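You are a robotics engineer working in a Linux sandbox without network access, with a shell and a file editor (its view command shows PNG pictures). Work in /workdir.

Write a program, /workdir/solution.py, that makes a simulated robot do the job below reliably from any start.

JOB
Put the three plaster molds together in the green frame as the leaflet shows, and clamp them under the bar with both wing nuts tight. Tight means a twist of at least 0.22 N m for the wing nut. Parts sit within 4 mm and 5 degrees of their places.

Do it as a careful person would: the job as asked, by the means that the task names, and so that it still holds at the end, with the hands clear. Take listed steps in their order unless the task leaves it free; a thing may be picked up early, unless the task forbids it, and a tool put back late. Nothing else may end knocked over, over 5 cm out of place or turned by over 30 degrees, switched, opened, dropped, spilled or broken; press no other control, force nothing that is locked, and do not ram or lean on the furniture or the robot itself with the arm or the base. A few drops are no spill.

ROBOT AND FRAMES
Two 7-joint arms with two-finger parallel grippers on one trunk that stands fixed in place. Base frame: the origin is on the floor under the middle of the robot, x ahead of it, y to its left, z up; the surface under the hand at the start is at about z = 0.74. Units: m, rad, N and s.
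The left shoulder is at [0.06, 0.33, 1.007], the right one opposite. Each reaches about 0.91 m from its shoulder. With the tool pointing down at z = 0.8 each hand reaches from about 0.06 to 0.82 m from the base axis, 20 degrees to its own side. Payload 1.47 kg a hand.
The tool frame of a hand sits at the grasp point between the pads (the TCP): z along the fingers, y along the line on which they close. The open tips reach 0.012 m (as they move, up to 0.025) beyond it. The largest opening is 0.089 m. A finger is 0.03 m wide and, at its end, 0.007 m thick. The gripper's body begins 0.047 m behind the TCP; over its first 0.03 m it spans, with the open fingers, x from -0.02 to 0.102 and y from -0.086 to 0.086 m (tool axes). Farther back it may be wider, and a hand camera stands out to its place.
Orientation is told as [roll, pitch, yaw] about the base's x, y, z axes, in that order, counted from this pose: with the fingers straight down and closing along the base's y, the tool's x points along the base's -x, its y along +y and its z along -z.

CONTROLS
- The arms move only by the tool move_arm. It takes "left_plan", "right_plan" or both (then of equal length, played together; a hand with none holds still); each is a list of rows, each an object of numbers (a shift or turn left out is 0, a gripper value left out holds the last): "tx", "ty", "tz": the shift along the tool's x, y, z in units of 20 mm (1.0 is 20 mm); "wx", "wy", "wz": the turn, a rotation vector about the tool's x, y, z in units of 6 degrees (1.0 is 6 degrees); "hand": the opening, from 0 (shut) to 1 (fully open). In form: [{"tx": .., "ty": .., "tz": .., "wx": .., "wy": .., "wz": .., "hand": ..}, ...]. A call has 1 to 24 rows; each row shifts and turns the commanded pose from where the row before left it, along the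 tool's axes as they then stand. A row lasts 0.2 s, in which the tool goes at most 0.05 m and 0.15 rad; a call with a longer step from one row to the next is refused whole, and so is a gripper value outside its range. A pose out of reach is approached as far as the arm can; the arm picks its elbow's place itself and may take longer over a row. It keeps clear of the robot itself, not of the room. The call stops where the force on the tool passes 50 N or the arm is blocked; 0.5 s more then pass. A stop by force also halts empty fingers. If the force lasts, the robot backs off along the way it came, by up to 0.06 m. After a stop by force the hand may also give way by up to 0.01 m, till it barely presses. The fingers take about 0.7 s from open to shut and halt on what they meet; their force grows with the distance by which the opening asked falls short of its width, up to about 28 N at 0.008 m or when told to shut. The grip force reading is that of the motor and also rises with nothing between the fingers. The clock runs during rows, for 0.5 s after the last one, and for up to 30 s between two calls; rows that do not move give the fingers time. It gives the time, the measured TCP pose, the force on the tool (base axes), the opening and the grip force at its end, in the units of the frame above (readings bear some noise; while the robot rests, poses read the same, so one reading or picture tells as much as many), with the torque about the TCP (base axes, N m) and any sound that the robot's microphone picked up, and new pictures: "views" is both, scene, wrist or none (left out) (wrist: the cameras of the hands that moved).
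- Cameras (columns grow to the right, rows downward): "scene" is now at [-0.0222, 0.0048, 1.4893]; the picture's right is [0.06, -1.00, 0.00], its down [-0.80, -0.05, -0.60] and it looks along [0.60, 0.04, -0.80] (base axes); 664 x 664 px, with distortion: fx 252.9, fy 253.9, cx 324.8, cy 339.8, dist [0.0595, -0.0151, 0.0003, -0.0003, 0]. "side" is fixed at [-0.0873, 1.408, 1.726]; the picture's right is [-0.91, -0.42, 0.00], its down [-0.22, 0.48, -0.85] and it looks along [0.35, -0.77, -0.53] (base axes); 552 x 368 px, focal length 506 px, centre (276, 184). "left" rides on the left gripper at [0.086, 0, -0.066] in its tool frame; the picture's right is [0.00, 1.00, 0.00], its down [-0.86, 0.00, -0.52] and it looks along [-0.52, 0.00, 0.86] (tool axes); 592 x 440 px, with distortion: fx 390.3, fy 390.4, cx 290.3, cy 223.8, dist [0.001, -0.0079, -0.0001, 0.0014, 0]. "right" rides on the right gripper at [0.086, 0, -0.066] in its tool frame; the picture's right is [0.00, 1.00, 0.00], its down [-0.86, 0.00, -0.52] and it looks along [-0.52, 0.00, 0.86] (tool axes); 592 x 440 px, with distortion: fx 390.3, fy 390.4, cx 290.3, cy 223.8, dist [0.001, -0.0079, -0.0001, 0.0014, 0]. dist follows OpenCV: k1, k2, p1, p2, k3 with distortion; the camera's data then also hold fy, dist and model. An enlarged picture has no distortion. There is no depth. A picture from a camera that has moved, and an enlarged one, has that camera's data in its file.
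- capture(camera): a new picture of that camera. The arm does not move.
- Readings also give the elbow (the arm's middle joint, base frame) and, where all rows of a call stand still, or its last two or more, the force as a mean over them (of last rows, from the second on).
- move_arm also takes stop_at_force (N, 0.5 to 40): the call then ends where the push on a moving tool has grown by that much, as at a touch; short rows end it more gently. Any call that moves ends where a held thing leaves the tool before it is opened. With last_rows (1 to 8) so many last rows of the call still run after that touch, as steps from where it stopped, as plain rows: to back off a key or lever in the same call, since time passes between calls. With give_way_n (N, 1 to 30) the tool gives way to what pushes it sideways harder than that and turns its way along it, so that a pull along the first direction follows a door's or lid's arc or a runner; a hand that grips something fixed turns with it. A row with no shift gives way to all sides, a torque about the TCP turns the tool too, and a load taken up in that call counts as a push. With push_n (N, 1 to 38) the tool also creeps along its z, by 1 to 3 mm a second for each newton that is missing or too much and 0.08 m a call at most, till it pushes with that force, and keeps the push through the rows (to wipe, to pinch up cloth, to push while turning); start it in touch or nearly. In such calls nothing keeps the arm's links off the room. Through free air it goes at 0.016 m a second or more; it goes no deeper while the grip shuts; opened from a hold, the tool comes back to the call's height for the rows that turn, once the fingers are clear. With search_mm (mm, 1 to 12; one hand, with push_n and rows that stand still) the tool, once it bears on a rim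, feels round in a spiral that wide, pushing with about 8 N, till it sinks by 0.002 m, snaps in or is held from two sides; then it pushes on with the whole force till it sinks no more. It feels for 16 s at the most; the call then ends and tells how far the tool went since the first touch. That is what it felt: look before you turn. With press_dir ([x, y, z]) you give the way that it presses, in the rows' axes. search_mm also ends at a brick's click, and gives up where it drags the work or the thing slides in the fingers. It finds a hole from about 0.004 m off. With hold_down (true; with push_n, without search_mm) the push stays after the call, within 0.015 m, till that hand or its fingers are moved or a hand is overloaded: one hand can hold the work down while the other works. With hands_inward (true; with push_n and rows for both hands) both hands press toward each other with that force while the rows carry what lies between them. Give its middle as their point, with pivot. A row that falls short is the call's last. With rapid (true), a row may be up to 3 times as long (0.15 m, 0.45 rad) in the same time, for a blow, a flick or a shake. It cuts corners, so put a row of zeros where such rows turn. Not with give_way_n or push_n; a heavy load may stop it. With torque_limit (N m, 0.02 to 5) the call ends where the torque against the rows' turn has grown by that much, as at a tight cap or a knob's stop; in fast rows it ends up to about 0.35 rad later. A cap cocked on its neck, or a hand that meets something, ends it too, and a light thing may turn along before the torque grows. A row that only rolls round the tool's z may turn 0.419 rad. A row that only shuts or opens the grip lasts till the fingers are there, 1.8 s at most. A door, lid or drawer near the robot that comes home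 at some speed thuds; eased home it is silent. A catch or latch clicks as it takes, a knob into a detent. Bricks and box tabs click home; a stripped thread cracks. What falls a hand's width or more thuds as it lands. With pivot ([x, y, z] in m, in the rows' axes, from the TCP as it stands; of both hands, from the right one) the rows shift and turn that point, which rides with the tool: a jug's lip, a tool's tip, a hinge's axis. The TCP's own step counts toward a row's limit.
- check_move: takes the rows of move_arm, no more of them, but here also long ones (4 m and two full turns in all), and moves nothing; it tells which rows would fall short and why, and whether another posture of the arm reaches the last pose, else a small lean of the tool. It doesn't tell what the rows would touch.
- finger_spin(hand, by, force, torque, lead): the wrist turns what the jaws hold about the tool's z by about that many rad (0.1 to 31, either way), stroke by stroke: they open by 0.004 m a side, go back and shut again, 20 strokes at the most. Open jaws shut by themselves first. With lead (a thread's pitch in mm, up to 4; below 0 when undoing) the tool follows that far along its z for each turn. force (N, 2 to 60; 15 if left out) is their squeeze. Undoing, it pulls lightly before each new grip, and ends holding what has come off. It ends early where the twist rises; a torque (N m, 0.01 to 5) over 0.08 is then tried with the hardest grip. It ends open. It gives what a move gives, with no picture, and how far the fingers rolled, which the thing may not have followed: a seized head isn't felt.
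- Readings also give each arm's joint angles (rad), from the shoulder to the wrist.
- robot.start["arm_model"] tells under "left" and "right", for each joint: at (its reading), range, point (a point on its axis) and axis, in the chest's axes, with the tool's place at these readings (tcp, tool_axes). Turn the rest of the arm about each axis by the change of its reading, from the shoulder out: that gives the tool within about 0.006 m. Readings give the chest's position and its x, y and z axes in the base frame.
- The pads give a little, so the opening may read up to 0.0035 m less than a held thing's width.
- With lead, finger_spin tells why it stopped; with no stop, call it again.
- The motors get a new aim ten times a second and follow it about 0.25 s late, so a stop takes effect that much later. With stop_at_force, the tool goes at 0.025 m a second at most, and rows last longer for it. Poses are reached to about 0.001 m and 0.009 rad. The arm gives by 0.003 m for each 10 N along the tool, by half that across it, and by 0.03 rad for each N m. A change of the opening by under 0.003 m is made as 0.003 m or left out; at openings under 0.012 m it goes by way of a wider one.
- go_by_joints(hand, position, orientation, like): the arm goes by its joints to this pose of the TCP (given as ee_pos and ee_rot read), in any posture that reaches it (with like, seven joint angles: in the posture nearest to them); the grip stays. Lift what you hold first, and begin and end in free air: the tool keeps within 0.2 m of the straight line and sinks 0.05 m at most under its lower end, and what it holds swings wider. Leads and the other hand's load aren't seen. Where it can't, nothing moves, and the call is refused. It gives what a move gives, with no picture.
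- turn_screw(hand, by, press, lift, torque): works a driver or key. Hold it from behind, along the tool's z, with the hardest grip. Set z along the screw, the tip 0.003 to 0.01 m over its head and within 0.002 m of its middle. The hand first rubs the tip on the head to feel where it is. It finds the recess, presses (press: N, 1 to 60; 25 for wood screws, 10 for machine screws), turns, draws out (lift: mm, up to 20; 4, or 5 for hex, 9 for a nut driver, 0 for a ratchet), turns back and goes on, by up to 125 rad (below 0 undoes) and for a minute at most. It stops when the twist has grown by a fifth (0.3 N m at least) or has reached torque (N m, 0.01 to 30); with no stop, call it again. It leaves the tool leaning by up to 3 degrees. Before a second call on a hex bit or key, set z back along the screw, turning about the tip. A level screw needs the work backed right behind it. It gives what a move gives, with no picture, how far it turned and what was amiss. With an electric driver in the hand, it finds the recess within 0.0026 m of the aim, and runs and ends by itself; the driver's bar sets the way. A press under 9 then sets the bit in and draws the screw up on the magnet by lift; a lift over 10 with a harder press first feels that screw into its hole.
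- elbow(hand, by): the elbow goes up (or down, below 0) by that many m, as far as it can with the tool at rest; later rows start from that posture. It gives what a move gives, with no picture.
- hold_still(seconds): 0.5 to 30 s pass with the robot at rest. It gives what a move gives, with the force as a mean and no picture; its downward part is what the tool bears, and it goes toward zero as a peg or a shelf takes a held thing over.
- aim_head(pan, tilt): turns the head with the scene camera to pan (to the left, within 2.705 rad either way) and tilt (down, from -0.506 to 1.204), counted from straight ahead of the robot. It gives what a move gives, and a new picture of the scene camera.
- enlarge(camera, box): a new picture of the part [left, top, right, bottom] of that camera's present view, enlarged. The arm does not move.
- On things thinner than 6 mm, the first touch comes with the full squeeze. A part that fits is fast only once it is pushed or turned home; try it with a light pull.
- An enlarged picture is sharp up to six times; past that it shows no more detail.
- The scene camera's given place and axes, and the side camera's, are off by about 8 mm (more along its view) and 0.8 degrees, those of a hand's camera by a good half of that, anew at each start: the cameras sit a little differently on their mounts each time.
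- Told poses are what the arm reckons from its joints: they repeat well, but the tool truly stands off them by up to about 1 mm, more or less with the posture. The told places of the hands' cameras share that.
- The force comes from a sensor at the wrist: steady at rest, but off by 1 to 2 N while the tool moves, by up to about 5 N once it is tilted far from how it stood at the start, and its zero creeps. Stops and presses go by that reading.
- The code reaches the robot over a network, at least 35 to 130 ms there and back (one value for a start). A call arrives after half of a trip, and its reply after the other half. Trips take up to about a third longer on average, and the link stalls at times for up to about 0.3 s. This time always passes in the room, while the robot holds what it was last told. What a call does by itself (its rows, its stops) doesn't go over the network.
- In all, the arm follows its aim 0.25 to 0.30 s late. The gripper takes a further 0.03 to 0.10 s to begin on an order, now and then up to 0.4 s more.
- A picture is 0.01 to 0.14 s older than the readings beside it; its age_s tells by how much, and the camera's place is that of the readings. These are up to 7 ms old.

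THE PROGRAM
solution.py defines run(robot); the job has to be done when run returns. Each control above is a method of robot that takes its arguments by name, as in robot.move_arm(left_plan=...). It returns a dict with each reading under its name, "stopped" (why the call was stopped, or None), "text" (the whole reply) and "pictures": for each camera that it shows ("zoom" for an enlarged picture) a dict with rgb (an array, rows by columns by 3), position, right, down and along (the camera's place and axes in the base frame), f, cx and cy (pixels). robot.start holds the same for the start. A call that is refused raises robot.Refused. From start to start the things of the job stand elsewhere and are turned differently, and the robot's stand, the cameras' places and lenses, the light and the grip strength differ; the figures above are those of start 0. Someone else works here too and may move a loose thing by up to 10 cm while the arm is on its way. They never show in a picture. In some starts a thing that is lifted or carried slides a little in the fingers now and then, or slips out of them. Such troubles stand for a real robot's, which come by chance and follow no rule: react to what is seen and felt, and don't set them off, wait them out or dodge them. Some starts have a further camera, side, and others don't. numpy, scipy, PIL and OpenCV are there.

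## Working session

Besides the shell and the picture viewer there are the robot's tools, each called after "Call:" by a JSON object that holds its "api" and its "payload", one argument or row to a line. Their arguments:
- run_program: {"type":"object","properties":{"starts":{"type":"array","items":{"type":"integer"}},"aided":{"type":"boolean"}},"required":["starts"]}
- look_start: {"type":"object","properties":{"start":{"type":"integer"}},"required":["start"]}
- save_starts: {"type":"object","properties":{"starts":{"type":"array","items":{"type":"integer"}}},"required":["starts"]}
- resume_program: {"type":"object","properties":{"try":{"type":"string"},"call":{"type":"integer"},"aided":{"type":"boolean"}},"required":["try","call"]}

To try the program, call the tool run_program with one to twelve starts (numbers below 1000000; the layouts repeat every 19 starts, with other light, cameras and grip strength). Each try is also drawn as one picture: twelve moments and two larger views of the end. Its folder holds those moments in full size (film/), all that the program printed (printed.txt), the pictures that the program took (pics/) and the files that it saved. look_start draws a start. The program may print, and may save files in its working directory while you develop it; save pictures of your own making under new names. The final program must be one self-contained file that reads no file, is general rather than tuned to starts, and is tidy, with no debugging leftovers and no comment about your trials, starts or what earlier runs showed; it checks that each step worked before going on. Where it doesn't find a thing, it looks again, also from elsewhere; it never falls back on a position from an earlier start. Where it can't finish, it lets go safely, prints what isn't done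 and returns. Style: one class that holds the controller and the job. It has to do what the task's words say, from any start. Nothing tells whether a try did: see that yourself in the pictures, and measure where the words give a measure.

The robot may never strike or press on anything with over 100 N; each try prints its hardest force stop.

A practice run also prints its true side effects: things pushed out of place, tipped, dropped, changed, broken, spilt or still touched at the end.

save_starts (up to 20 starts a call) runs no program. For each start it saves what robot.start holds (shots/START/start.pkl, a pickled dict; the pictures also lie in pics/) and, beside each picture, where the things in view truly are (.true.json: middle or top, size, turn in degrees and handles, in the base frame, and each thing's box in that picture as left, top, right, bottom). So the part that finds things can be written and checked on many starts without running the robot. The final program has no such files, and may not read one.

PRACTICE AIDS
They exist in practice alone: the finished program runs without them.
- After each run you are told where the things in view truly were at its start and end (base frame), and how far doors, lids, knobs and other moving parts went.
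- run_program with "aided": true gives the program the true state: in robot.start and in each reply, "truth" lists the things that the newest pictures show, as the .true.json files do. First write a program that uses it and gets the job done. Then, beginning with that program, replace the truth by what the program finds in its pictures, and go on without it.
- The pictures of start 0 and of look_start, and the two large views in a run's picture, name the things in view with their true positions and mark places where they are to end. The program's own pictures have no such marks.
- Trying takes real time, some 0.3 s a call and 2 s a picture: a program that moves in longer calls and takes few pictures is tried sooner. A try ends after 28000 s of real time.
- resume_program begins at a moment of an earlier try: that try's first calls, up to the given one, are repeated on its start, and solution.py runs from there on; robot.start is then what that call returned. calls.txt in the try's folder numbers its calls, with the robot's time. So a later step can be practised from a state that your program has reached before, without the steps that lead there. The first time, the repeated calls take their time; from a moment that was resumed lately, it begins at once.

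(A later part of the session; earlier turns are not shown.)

```bash
cd /workdir/dev && wc -l *.py && cat job.py
```

```text
    41 base.py
    10 build.py
    33 collect.py
    67 data.py
    20 dbg.py
    53 dimfit.py
   149 geo.py
   592 job.py
    92 kin.py
    31 meas.py
    55 models.py
    12 mont.py
   142 parts.py
   340 plan.py
    14 t1.py
   469 vis.py
   394 vis_old.py
    19 x_track.py
  2533 total
from geo import *
from parts import *
from vis import *
from kin import *
from plan import *
# ---------------------------------------------------------------- the job

FULL_OPENING, PITCH = 0.0888, 1.25 * MM
CAMERA = shift(0.086, 0, -0.066) @ turn("y", -31.1) @ turn("z", 90)
SURVEY = ((-0.03, 0.0, 0.45, 45, 55), (-0.03, 0.33, 0.42, 90, 80), (0.03, 0.33, 0.42, 180, 90),
          (-0.06, 0.08, 0.44, 180, 88), (-0.05, 0.05, 0.38, 270, 60), (-0.12, 0.30, 0.42, 270, 78))
INSPECTION = ((0, 0, 0.32, 70, 62), (0, 0, 0.33, 180, 88), (0, 0, 0.32, 280, 65))


class MoldAssembly:
    """Finds the parts, sets them in the frame in the leaflet's order, and tightens the nuts."""

    def __init__(self, robot):
        self.robot, self.reply = robot, robot.start
        chest = pose(np.array(self.reply["chest axes"]).T, self.reply["chest position"])
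        self.chains = {hand: arm_chain(self.reply["arm_model"][hand], chest) for hand in SIDE}
        self.aims = {hand: self.tool(hand) for hand in SIDE}
        self.mounts = {hand: np.eye(4) for hand in SIDE}
        self.scene, self.clutter, self.frame, self.board = [], [], None, None
        self.busy, self.load, self.misses = None, None, []

    # ------------------------------------------------------------ moving

    def tool(self, hand):
        rotation = Rotation.from_euler("xyz", self.reply[hand + "_ee_rot"]).as_matrix()
        return pose(rotation, self.reply[hand + "_ee_pos"]) @ TOOL_DOWN

    def opening(self, hand):
        return self.reply[hand + "_gripper_width"]

    def site(self, *left_out):
        return make_site(but(self.scene, *left_out) + self.clutter, self.misses)

    def send(self, hand, rows, **options):
        """Plays rows; gives whether nothing stopped them."""
        for first in range(0, len(rows), 24):
            self.reply = self.robot.move_arm(**{hand + "_plan": rows[first:first + 24]}, **options)
            if self.reply["stopped"]:
                LOG("  stop", self.reply["stopped"].split(";")[0].replace("the force on the tool changed by as much as was asked", "force"), np.round(self.reply[hand + "_contact_force"], 1), np.round(self.reply[hand + "_ft_torque"], 3))  #DBG
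                self.aims[hand] = self.tool(hand)
                return False
        return True

    def drive(self, hand, poses, **options):
        """Moves through the poses; gives whether the hand came to the last one."""
        if not self.send(hand, rows_of(self.aims[hand], poses) + [{}], **options):
            return False
        distance, angle = apart(self.tool(hand), poses[-1])
        if distance > 0.002 or angle > 0.8: LOG("  off", round(distance * 1000, 1), round(angle, 2))  #DBG
        share = 0.5 if distance < 0.003 and angle < 1 else 1.0
        self.aims[hand] = nudged(poses[-1], share * offset_of(self.tool(hand), poses[-1]))
        return distance < 0.005 and angle < 2

    def poise(self, hand, goal):
        """Takes a short step, and corrects it until the hand stands exactly over the goal."""
        for _ in range(3):
            if not self.feel(hand, goal, slow=0.0) or np.hypot(*(self.tool(hand) - goal)[:2, 3]) < 0.6 * MM:
                break

    def feel(self, hand, goal, force=6.0, slow=0.008):
        """Moves straight to the goal, gently over the last stretch; gives whether it met nothing."""
        way = goal[:3, 3] - self.aims[hand][:3, 3]
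        near = shift(*-unit(way) * min(slow, np.linalg.norm(way))) @ goal
        poses = glide(self.aims[hand], near) + (glide(near, goal, step=0.0015) if slow else [])
        return self.drive(hand, poses, stop_at_force=force)

    def grip(self, hand, width):
        self.send(hand, [{"hand": float(np.clip(width / FULL_OPENING, 0, 1))}])

    def envelope(self, hand):
        """Points, in the tool's frame, on the hand and on what it holds."""
        points = hand_skin(round(self.opening(hand), 3))
        if self.load is None:
            return points
        return np.r_[points, moved(self.load.seat, self.load.item.body.points)]

    def travel(self, hand, goal, close=False):
        """Goes to a pose over whatever lies between: well over it, or close and feeling its way."""
        if self.busy not in (None, hand):
            self.park()
        self.busy, site = hand, self.site(*[self.load.item] if self.load else [])
        top, margin = (site.tight, 0.002) if close else (np.maximum(site.wide, 65), 0.02)
        for _ in range(2):
            joints = np.array(self.reply[hand + "_joint angles"])
            poses = passage(top, margin, self.chains[hand], joints, self.aims[hand], goal, self.envelope(hand))
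            if self.drive(hand, poses, **{"stop_at_force": 8} if close else {}):
                return True
            if self.reply["stopped"]:
                break
        return False

    def above(self, hand, tool, margin):
        """The tool pose, raised till the hand and its load are a margin clear of everything."""
        site = self.site(*[self.load.item] if self.load else [])
        return shift(z=max(0.0, depth_in(site.easy, carried(tool, self.envelope(hand))) + margin)) @ tool

    def withdraw(self, hand, distance):
        """Leaves a grasp the way the fingers came."""
        start = self.aims[hand]
        near = backed_off(start, min(0.012, distance / 2))
        return self.drive(hand, glide(start, near, step=0.005) + glide(near, backed_off(start, distance), step=0.02))

    def park(self):
        if self.busy:
            self.travel(self.busy, shift(0.27, 0.45 * SIDE[self.busy], 1.12) @ turn("z", 180) @ TOOL_DOWN)
            self.busy = None

    # ------------------------------------------------------------ looking

    def view(self, hand):
        picture = self.robot.capture(camera=hand)["pictures"][hand]
        view = make_view(picture, hand, self.tool(hand), self.opening(hand))
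        view.pose = view.told @ self.mounts[hand]
        if self.load:
            self.load.item.pose = self.tool(hand) @ self.load.seat
        return view

    def tour(self, hand, centre, stations):
        """Views of the table around a centre, each from as near to its station as the arm can get."""
        views, chain = [], self.chains[hand]
        self.grip(hand, FULL_OPENING)
        for x, y, distance, yaw, slope in stations:
            eye = (shift(centre[0] + x, centre[1] + SIDE[hand] * y, BOARD) @ turn("z", SIDE[hand] * yaw + 90)
                   @ turn("x", 90 + slope) @ shift(z=-distance))
            tool = self.above(hand, eye @ inverse(CAMERA), 0.03)
            inward = unit((chain.points[0] + (0.4, 0, 0) - tool[:3, 3]) * (1, 1, 0))
            tools = np.array([shift(*step * inward) @ tool for step in np.arange(0, 0.16, 0.03)])
            reachable = postures(chain, tools)[1] > 0
            if reachable.any() and self.travel(hand, tools[reachable.argmax()]):
                views.append(self.view(hand))
        return views

    def overview(self):
        """A view from the head that shows the frame, and where that lies."""
        for pan, tilt in ((0, 0.93), (0.4, 0.8), (-0.4, 0.8), (0, 0.6)):
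            self.reply = self.robot.aim_head(pan=pan, tilt=tilt)
            view = make_view(self.reply["pictures"]["scene"])
            cells = patch_of([view], "green", [])
            if cells is not None:
                return view, cells.mean(0)
        raise RuntimeError("the frame is nowhere to be seen")

    def survey(self):
        """Looks the whole table over with both hands."""
        LOG("SURVEY t", self.reply["t"])  #DBG
        self.park()
        overview, centre = self.overview()
        views = [view for hand in SIDE for view in self.tour(hand, centre, SURVEY)]
        if self.scene:
            self.revise(views, on_table(self.board))
            return
        self.scene, self.clutter = find_setting(views, overview, self.mounts), find_rag(views)
        if not self.scene:
            raise RuntimeError("the hands' cameras don't show the frame")
        self.frame, self.board = self.scene[:2]
        find_parts(views, self.scene, on_table(self.board))
        loose = [(item, RESTING) for item in self.scene if item.kind in ("foot", "half", "collar")]
        adjust(views, loose + [(self.frame, FLAT)], self.scene, (5, 4, 3), 0.5, self.mounts)
        self.frame.pose = shift(*self.frame.pose[:2, 3], BOARD) @ turn("z", heading(self.frame.pose))
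        for item in self.parts():
            settle(views, item, self.scene)
        self.take_stock()
        LOG("mounts", {h: (to_twist(m) * 1000).round(1) for h, m in self.mounts.items()})  #DBG
        for item in self.scene: LOG("   ", show(item))  #DBG

    def revise(self, views, allowed):
        """Follows what the views still show, forgets what they don't, and adds what is lacking."""
        known, share = self.frame.pose, follow_frame(views, self.frame, self.scene)
        found = find_by_colour(views, "frame", []) if share < 0.55 else None
        if found:
            set_pose(self.frame, found.pose)
            adjust(views, [(self.frame, SLIDING)], self.scene, (16, 12, 9))
            if follow_frame(views, self.frame, self.scene) < share + 0.05:
                set_pose(self.frame, known)
        for item in [item for item in self.parts() if not self.is_covered(item)]:
            fit = refined(views, item.kind, item.pose, but(self.scene, item), RESTING)
            if fit.rating.length > 5 * item.body.radius:
                LOG("  revise", show(fit))  #DBG
                item.pose = fit.pose
                settle(views, item, self.scene)
                if fit.rating.edges < (0.42 if fit.rating.colour > 0.3 else 0.6):
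                    self.forget(item)
        count = len(self.scene)  #DBG
        if lacking(self.scene, ["bar"]):
            bar = find_by_colour(views, "bar", self.scene)
            bar = bar and refined(views, "bar", bar.pose, self.scene)
            self.scene += [bar] if bar and bar.rating.edges > 0.45 else []
        for _, kind, places in self.open_slots():
            for slot in places:
                if lacking(self.scene, [kind]):
                    fit = refined(views, kind, self.frame.pose @ slot, self.scene, RESTING)
                    self.scene += [fit] if is_convincing(fit, 0.65) and is_vacant(fit, self.scene) else []
        find_parts(views, self.scene, allowed)
        for item in self.scene[count:]: LOG("  found", show(item))  #DBG
        self.take_stock()

    def look_for(self, spot):
        """Looks around a spot where something is amiss, and farther if a part is still lacking."""
        LOG("LOOK FOR", spot.round(3), lacking(self.scene, KINDS), "t", self.reply["t"])  #DBG
        hand = "left" if spot[1] > 0 else "right"
        near = np.linalg.norm(MAP[..., :2] - spot[:2], axis=2) < 0.2
        self.revise(self.tour(hand, spot, INSPECTION), on_table(self.board) & near)
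        if len(self.scene) < self.seen:
            self.survey()
        self.seen = len(self.scene)

    def glance(self, hand, item):
        """Fits a part, the frame and the part's neighbours to a new picture; gives whether it shows
        the part and the frame."""
        view, tool = self.view(hand), self.tool(hand)
        frame_seen, expected = follow_frame([view], self.frame, self.scene) > 0.35, item.pose
        if self.load:
            tips = tool @ shift(z=finger_tip(self.load.width) - 0.008)
            slips = [tips @ slip @ inverse(tips) for slip in (shift(z=0.008), turn("y", 14), turn("y", -14))]
            rating = follow_thing(view, item, self.scene, stiffness([5, 1, 5, 0.5, 8, 0.5], tool[:3, :3]), slips)
            free = item.pose  #DBG
            fit_at_height([view], item, self.scene, expected[2, 3], 0.002)
        else:
            rating = follow_thing(view, item, self.scene, RESTING)
            free = item.pose  #DBG
            settle([view], item, self.scene)
        LOG("  glance", "held" if self.load else "", show(item, False), "e%.2f c%.2f l%.2f" % (rating.edges, rating.colour, rating.length), "moved", (offset_of(item.pose, expected) * np.repeat([1000, 57.3], 3)).round(1), "dz", round(1000 * (free - item.pose)[2, 3], 1))  #DBG
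        SAVE(view, self.scene)  #DBG
        if not frame_seen or rating.edges < 0.4:
            item.pose = expected
            return False
        near = [other for other in but(self.parts(), item)
                if apart(other.pose, item.pose)[0] < 0.1 and not self.is_covered(other)]
        adjust([view], [(other, SETTLED) for other in near], self.scene, (7, 5, 4, 3))
        return True

    # ------------------------------------------------------------ keeping stock

    def parts(self):
        return [item for item in self.scene if item.kind in GRASPS]

    def forget(self, item):
        LOG("  forget", show(item))  #DBG
        self.scene = but(self.scene, item)
        self.frame.riders = but(self.frame.riders, item)

    def misfit(self, item, slot):
        """How far a part is off a slot: sideways (m), in height (m) and in angle (degrees)."""
        offset = inverse(self.frame.pose @ slot) @ item.pose
        if item.kind == "nut":
            return np.hypot(*offset[:2, 3]), abs(offset[2, 3] + 0.004) / 3, lean_of(offset @ TOOL_DOWN) / 3
        angle = min(apart(offset, spin)[1] for spin in KINDS[item.kind].spins)
        return np.hypot(*offset[:2, 3]), abs(offset[2, 3]), angle

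    def sits_in(self, item, slot):
        return (np.array(self.misfit(item, slot)) < (0.0035, 0.0035, 2.5)).all()

    def take_stock(self):
        """Notes which parts sit in their places, and so ride with the frame."""
        self.frame.riders = [item for kind, places in STEPS.values() for item in self.parts()
                             if item.kind == kind and any(self.sits_in(item, slot) for slot in places)]

    def is_covered(self, item):
        """Whether a part in its place has another one on it."""
        offsets = [inverse(item.pose) @ other.pose for other in self.frame.riders]
        return len(but(self.frame.riders, item)) < len(offsets) and any(
            offset[2, 3] > 0.015 and abs(offset[0, 3]) < max(0.04, item.body.high[0]) for offset in offsets)

    def open_slots(self):
        """The leaflet's steps that aren't done, each with its kind and its empty slots."""
        steps = [(name, kind, [slot for slot in places if not any(
            item.kind == kind and self.sits_in(item, slot) for item in self.frame.riders)])
                 for name, (kind, places) in STEPS.items()]
        return [step for step in steps if step[2]]

    def goal_in(self, kind, slot):
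        """Where a part belongs: in a mold, that goes by how the mold's other parts sit in the pocket."""
< truncated lines 298-311 >
... [])
        return site, holds_at(site, self.chains, item.pose, by_either_hand(grasps))

    def choose(self, kind, places):
        """The best next move towards filling one of the slots; None if there is none."""
        spins = [turn("z", a) for a in range(0, 360, 90)] if kind == "nut" else KINDS[kind].spins
        goals = [self.goal_in(kind, slot) @ spin for slot in places for spin in spins]
        loose = but(self.parts(), *self.frame.riders)
        options = [(item, *self.prospects(item)) for item in loose if item.kind == kind]
        for thorough in (False, True):
            moves = []
            for item, site, holds in options:
                move = (move_on(site, self.chains, free_spots(site, item), item, holds, goals) if thorough
                        else move_to_goal(site, self.chains, item, holds, goals))
                if move:
                    move.item, move.slot = item, None
                    if move.final:
                        move.slot = min(places, key=lambda slot: apart(self.frame.pose @ slot, move.target)[0])
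                    moves.append(move)
            best = min(moves, key=lambda move: move.cost, default=None)
            if best and (thorough or best.cost < EASY):
                return best
        return self.make_way([item for item, _, _ in options], goals, loose) if options else None

    def make_way(self, wanted, goals, loose):
        """A move that takes aside the loose part nearest to the wanted ones or to their goals."""
        spots = [item.pose for item in wanted] + goals

        def nearness(other):
            return min(apart(other.pose, spot)[0] or 0.08 for spot in spots)

        for item in sorted(loose, key=nearness):
            if nearness(item) > 0.13:
                break
            site, holds = self.prospects(item)
            away = [(spot, cost) for spot, cost in free_spots(site, item)
                    if all(np.linalg.norm(spot - other[:2, 3]) > 0.1 for other in spots)]
            move = move_aside(site, self.chains, away, item, holds)
            if move:
                move.item, move.slot = item, None
                return move
        return None

    # ------------------------------------------------------------ handling

    def is_holding(self, hand, width, slack=0.006):
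        return abs(self.opening(hand) - width) < slack and self.opening(hand) > 0.0015

    def take(self, item, hold):
        """Takes a close look at a part and closes the fingers on it; gives whether they hold it."""
        hand, known = hold.hand, item.pose
        self.grip(hand, hold.width + 0.014)
        if not self.travel(hand, self.above(hand, item.pose @ hold.tool @ shift(z=-0.085), 0.01)):
            return False
        if not self.glance(hand, item) or not alike(item.kind, known, item.pose, 0.012, 12):
            return False
        site, tool = self.site(item), item.pose @ hold.tool
        depths = {gap: depth_in(site.tight, carried(tool, hand_skin(hold.width, gap))) for gap in (0.007, 0.005, GAP)}
        LOG("  depths", [round(1000 * float(v), 1) for v in depths.values()])  #DBG
        if depths[GAP] > 0.002:
            return False
        gap = next(gap for gap, depth in depths.items() if depth < depths[GAP] + MM or depth < -0.003)
        if gap < 0.007:
            self.grip(hand, hold.width + 2 * gap)
        if not self.travel(hand, backed_off(tool, 0.04), close=True):
            return False
        if depths[GAP] > -0.003 and item.kind == "nut":
            self.feel(hand, backed_off(tool, -0.003), 3.0, 0.012)
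            growth = (finger_tip(hold.width) - finger_tip(hold.width + 2 * gap)) * -tool[2, 2]
            LOG("  floor at", round(1000 * (self.tool(hand)[2, 3] - tool[2, 3]), 1), round(growth * 1000, 1))  #DBG
            self.drive(hand, [backed_off(self.aims[hand], growth)])
        else:
            self.feel(hand, tool)
        if apart(self.tool(hand), tool)[0] < 0.004:
            self.grip(hand, 0.0)
            error = (inverse(tool) @ self.tool(hand))[:3, 3]
            LOG("  width", self.opening(hand), round(hold.width, 4), (1000 * error).round(1))  #DBG
            if self.is_holding(hand, hold.width, 0.004 + 0.006 * hold.rough):
                seat = shift(-error[0], 0, -error[2]) @ inverse(hold.tool)
                self.load = Record(item=item, hand=hand, seat=seat, width=round(self.opening(hand), 3))
                return True
            self.grip(hand, hold.width + 2 * gap)
        self.withdraw(hand, 0.06)
        return False

    def let_go(self):
        """Opens the fingers as far as there is room, and withdraws."""
        hand, item = self.load.hand, self.load.item
        width = round(self.opening(hand), 3)
        roomy = depth_in(self.site(item).easy, carried(self.tool(hand), hand_skin(width))) < 0
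        item.pose, self.load = self.tool(hand) @ self.load.seat, None
        self.grip(hand, width + (0.016 if roomy else 0.008))
        self.withdraw(hand, 0.05)

    def check_load(self):
        """Sees how the part sits in the fingers; gives whether it is still there."""
        load = self.load
        if not self.is_holding(load.hand, load.width) or not self.glance(load.hand, load.item):
            return False
        load.seat = inverse(self.tool(load.hand)) @ load.item.pose
        return True

    def set_down(self, target):
        """Lowers the load on to the board and lets it go; gives whether it came to that."""
        hand = self.load.hand
        if not (self.travel(hand, self.above(hand, shift(z=0.025) @ target @ inverse(self.load.seat), 0.012))
                and self.is_holding(hand, self.load.width)):
            return False
        self.check_load()
        self.feel(hand, shift(z=-0.006) @ target @ inverse(self.load.seat), 3.0, 0.018)
        LOG("  down at", (1000 * (self.tool(hand) @ self.load.seat - target)[:3, 3]).round(1))  #DBG
        self.let_go()
        return True

    def put_aside(self):
        """Sets the load down on a free spot; gives whether it came to that."""
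        load, site = self.load, self.site(self.load.item)
        load.item.pose = self.tool(load.hand) @ load.seat
        hold = Record(hand=load.hand, tool=inverse(load.seat), width=load.width, cost=0.0)
        move = move_aside(site, self.chains, free_spots(site, load.item), load.item, [hold])
        LOG("  aside", move and move.target[:3, 3].round(3))  #DBG
        return self.is_holding(load.hand, load.width) and move is not None and self.set_down(move.target)

    def line_up(self, tool_at, aside, lead):
        """Brings the load over its slot, by what the camera sees of both; gives whether it is there."""
        hand = self.load.hand
        for _ in range(4):
            if not self.check_load():
                return False
            level = tool_at(0, aside, lead)
            if depth_in(self.site(self.load.item).top, carried(tool_at(), hand_skin(self.load.width))) > MM:
                return False
            gaps = np.abs(offset_of(self.tool(hand), level))
            if (gaps < (0.005, 0.005, 0.012, 0.03, 0.03, 0.03)).all():
                return True
            raised = shift(z=max(0.0, self.aims[hand][2, 3] - level[2, 3])) @ level
            self.drive(hand, glide(self.aims[hand], raised) + glide(raised, level), stop_at_force=6.0)
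        return False

    def insert(self, move):
        """Seats the load in its slot, and leaves the fingers on it; gives whether it went home."""
        hand, kind = self.load.hand, move.item.kind
        spin = inverse(self.goal_in(kind, move.slot)) @ move.target
        if kind == "nut":
            joints = postures(self.chains[hand], (move.target @ inverse(self.load.seat))[None])[0][0]
            spin = spin @ turn("z", np.degrees(self.chains[hand].sense * joints[6]) + 90)

        def tool_at(x=0.0, y=0.0, z=0.0):
            return self.goal_in(kind, move.slot) @ shift(x, y, z) @ spin @ inverse(self.load.seat)

        lead, aside = 0.036 if kind == "bar" else 0.012, 0.004 * (kind == "half")
        if not self.travel(hand, self.above(hand, tool_at(0, aside, lead), 0.01)):
            return False
        for attempt, (x, y) in enumerate(np.array([(0, 0), (0, 0), (1, 0), (-1, 0), (0, 1), (0, -1)]) * MM):
            if not self.line_up(tool_at, aside, lead):
                return False
            self.poise(hand, tool_at(x, y + 0.1 * aside, lead - 0.003))
            LOG("  poised", (offset_of(self.tool(hand), tool_at(x, y + 0.1 * aside, lead - 0.003)) * np.repeat([1000, 57.3], 3)).round(1))  #DBG
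            for force in (4.0,) if kind == "nut" else (6.0, 10.0):
                self.feel(hand, tool_at(x, y + 0.1 * aside, -0.004), force, 0.012)
                height = self.tool(hand)[2, 3] - tool_at()[2, 3]
                LOG("  height", (offset_of(self.tool(hand), tool_at()) * np.repeat([1000, 57.3], 3)).round(1))  #DBG
                if height < 1.8 * MM:
                    break
            if self.start_thread(hand) if kind == "nut" and height < 0.004 else height < (2.4 + 0.3 * attempt) * MM:
                return True
            self.drive(hand, glide(self.aims[hand], shift(z=max(lead - height, 0.005)) @ self.aims[hand], step=0.005))
        return False

    def carry_out(self, move):
        """Takes a part to its slot or to a spot on the board, and sees how it lies there."""
        hand, item = move.hold.hand, move.item
        LOG("MOVE", show(item, False), hand, "final" if move.final else "park", round(move.cost, 1), "w", round(move.hold.width, 4), "rough" * move.hold.rough, "lean", round(lean_of(item.pose @ move.hold.tool)), round(lean_of(move.target @ move.hold.tool)), "to", move.target[:3, 3].round(3), "t", self.reply["t"])  #DBG
        if not self.take(item, move.hold):
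            self.misses.append(item.pose @ move.hold.tool)
            self.look_for(item.pose[:3, 3])
            return
        self.drive(hand, glide(self.aims[hand], shift(z=0.015) @ self.aims[hand], step=0.005))
        if move.final and self.insert(move):
            self.misses = []
            if item.kind == "nut":
                self.run_down(hand)
            self.let_go()
        elif not move.final and self.set_down(move.target):
            item.pose = move.rest
        else:
            self.misses.append(move.target @ move.hold.tool)
            if not self.put_aside():
                spot = self.tool(hand)[:3, 3]
                self.get_rid_of_load()
                self.forget(item)
                self.look_for(spot)
                return
        if not (self.travel(hand, self.above(hand, self.aims[hand] @ shift(z=-0.03), 0.01))
                and self.glance(hand, item)):
            self.look_for(item.pose[:3, 3])
        self.take_stock()
        if move.final: LOG("  misfit", (np.array(self.misfit(item, move.slot)) * (1000, 1000, 1)).round(1))  #DBG

    def get_rid_of_load(self):
        """Lowers what may still be in the fingers until it rests, and lets it go."""
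        hand = self.load.hand
        if self.is_holding(hand, self.load.width):
            self.feel(hand, shift(z=TABLE - self.aims[hand][2, 3]) @ self.aims[hand], 4.0)
            self.let_go()
        self.load = None

    # ------------------------------------------------------------ screwing

    def roll(self, hand, degrees, pace, **options):
        """Turns the tool about its own axis, so many degrees a row; gives whether nothing stopped it."""
        count = int(abs(degrees) / pace) + 1
        goal = self.aims[hand] @ turn("z", degrees)
        if not self.send(hand, [{"wz": degrees / count / 6}] * count, **options):
            return False
        self.aims[hand] = goal
        return True

    def stroke_left(self, hand):
        """How far (degrees) the wrist can still turn a nut clockwise."""
        return 100 - np.degrees(self.chains[hand].sense * self.reply[hand + "_joint angles"][6])

    def start_thread(self, hand):
        """Turns a nut on to its stud under a light push; gives whether it then bears a pull."""
        self.roll(hand, 180, 12, push_n=4)
        self.aims[hand] = start = self.tool(hand)
        caught = not self.feel(hand, shift(z=0.004) @ start, 3.0)
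        LOG("  thread", caught, (1000 * (self.tool(hand) - start)[:3, 3]).round(1), round(self.stroke_left(hand)))  #DBG
        if caught:
            self.drive(hand, [start])
        else:
            self.roll(hand, -180, 20)
        return caught

    def regrip(self, hand):
        """Lets go of a nut's wings and takes them again half a turn back."""
        self.grip(hand, 0.058)
        self.drive(hand, [self.aims[hand] @ shift(z=PITCH / 2)])
        self.roll(hand, -180, 23)
        self.grip(hand, 0.0)
        LOG("  regrip", self.opening(hand), np.round(self.reply[hand + "_contact_force"], 1), np.round(self.reply[hand + "_ft_torque"], 3), self.tool(hand)[:3, 3].round(4))  #DBG

    def run_down(self, hand):
        for _ in range(8):
            self.regrip(hand)
            if not self.roll(hand, 180, 20, torque_limit=0.1):
                break

    def twist(self, hand, torque):
        """Turns the nut in the fingers until it resists with the torque; gives the degrees it went."""
        turned = 0.0
        for _ in range(40):
            if self.stroke_left(hand) < 40:
                self.regrip(hand)
            start, rest = self.tool(hand), self.reply[hand + "_ft_torque"][2]
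            free = self.roll(hand, 30, 3, torque_limit=torque)
            turned += apart(start, self.tool(hand))[1]
            LOG("  twist", round(turned, 1), rest, self.reply[hand + "_ft_torque"][2], self.opening(hand))  #DBG
            if not free or abs(self.reply[hand + "_ft_torque"][2]) > torque:
                break
        return turned

    def tighten(self):
        pass

    # ------------------------------------------------------------ the whole

    def assemble(self):
        fresh = True
        for _ in range(90):
            steps = self.open_slots()
            if not steps:
                return
            move = self.choose(*steps[0][1:])
            if move:
                self.carry_out(move)
            elif fresh:
                raise RuntimeError("no way was found to go on with the " + steps[0][0])
            else:
                self.survey()
            fresh = move is None
        raise RuntimeError("too many tries")

    def run(self):
        try:
            for hand in SIDE:
                self.drive(hand, glide(self.aims[hand], shift(z=1.12 - self.aims[hand][2, 3]) @ self.aims[hand]))
                self.busy = hand
                self.park()
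            self.survey()
            self.seen = len(self.scene)
            self.assemble()
            self.tighten()
            print("The molds are together and clamped.")
        except (RuntimeError, self.robot.Refused) as trouble:
            print("Not done:", trouble)
        self.park()
        STATE(self)  #DBG


def run(robot):
    MoldAssembly(robot).run()
```

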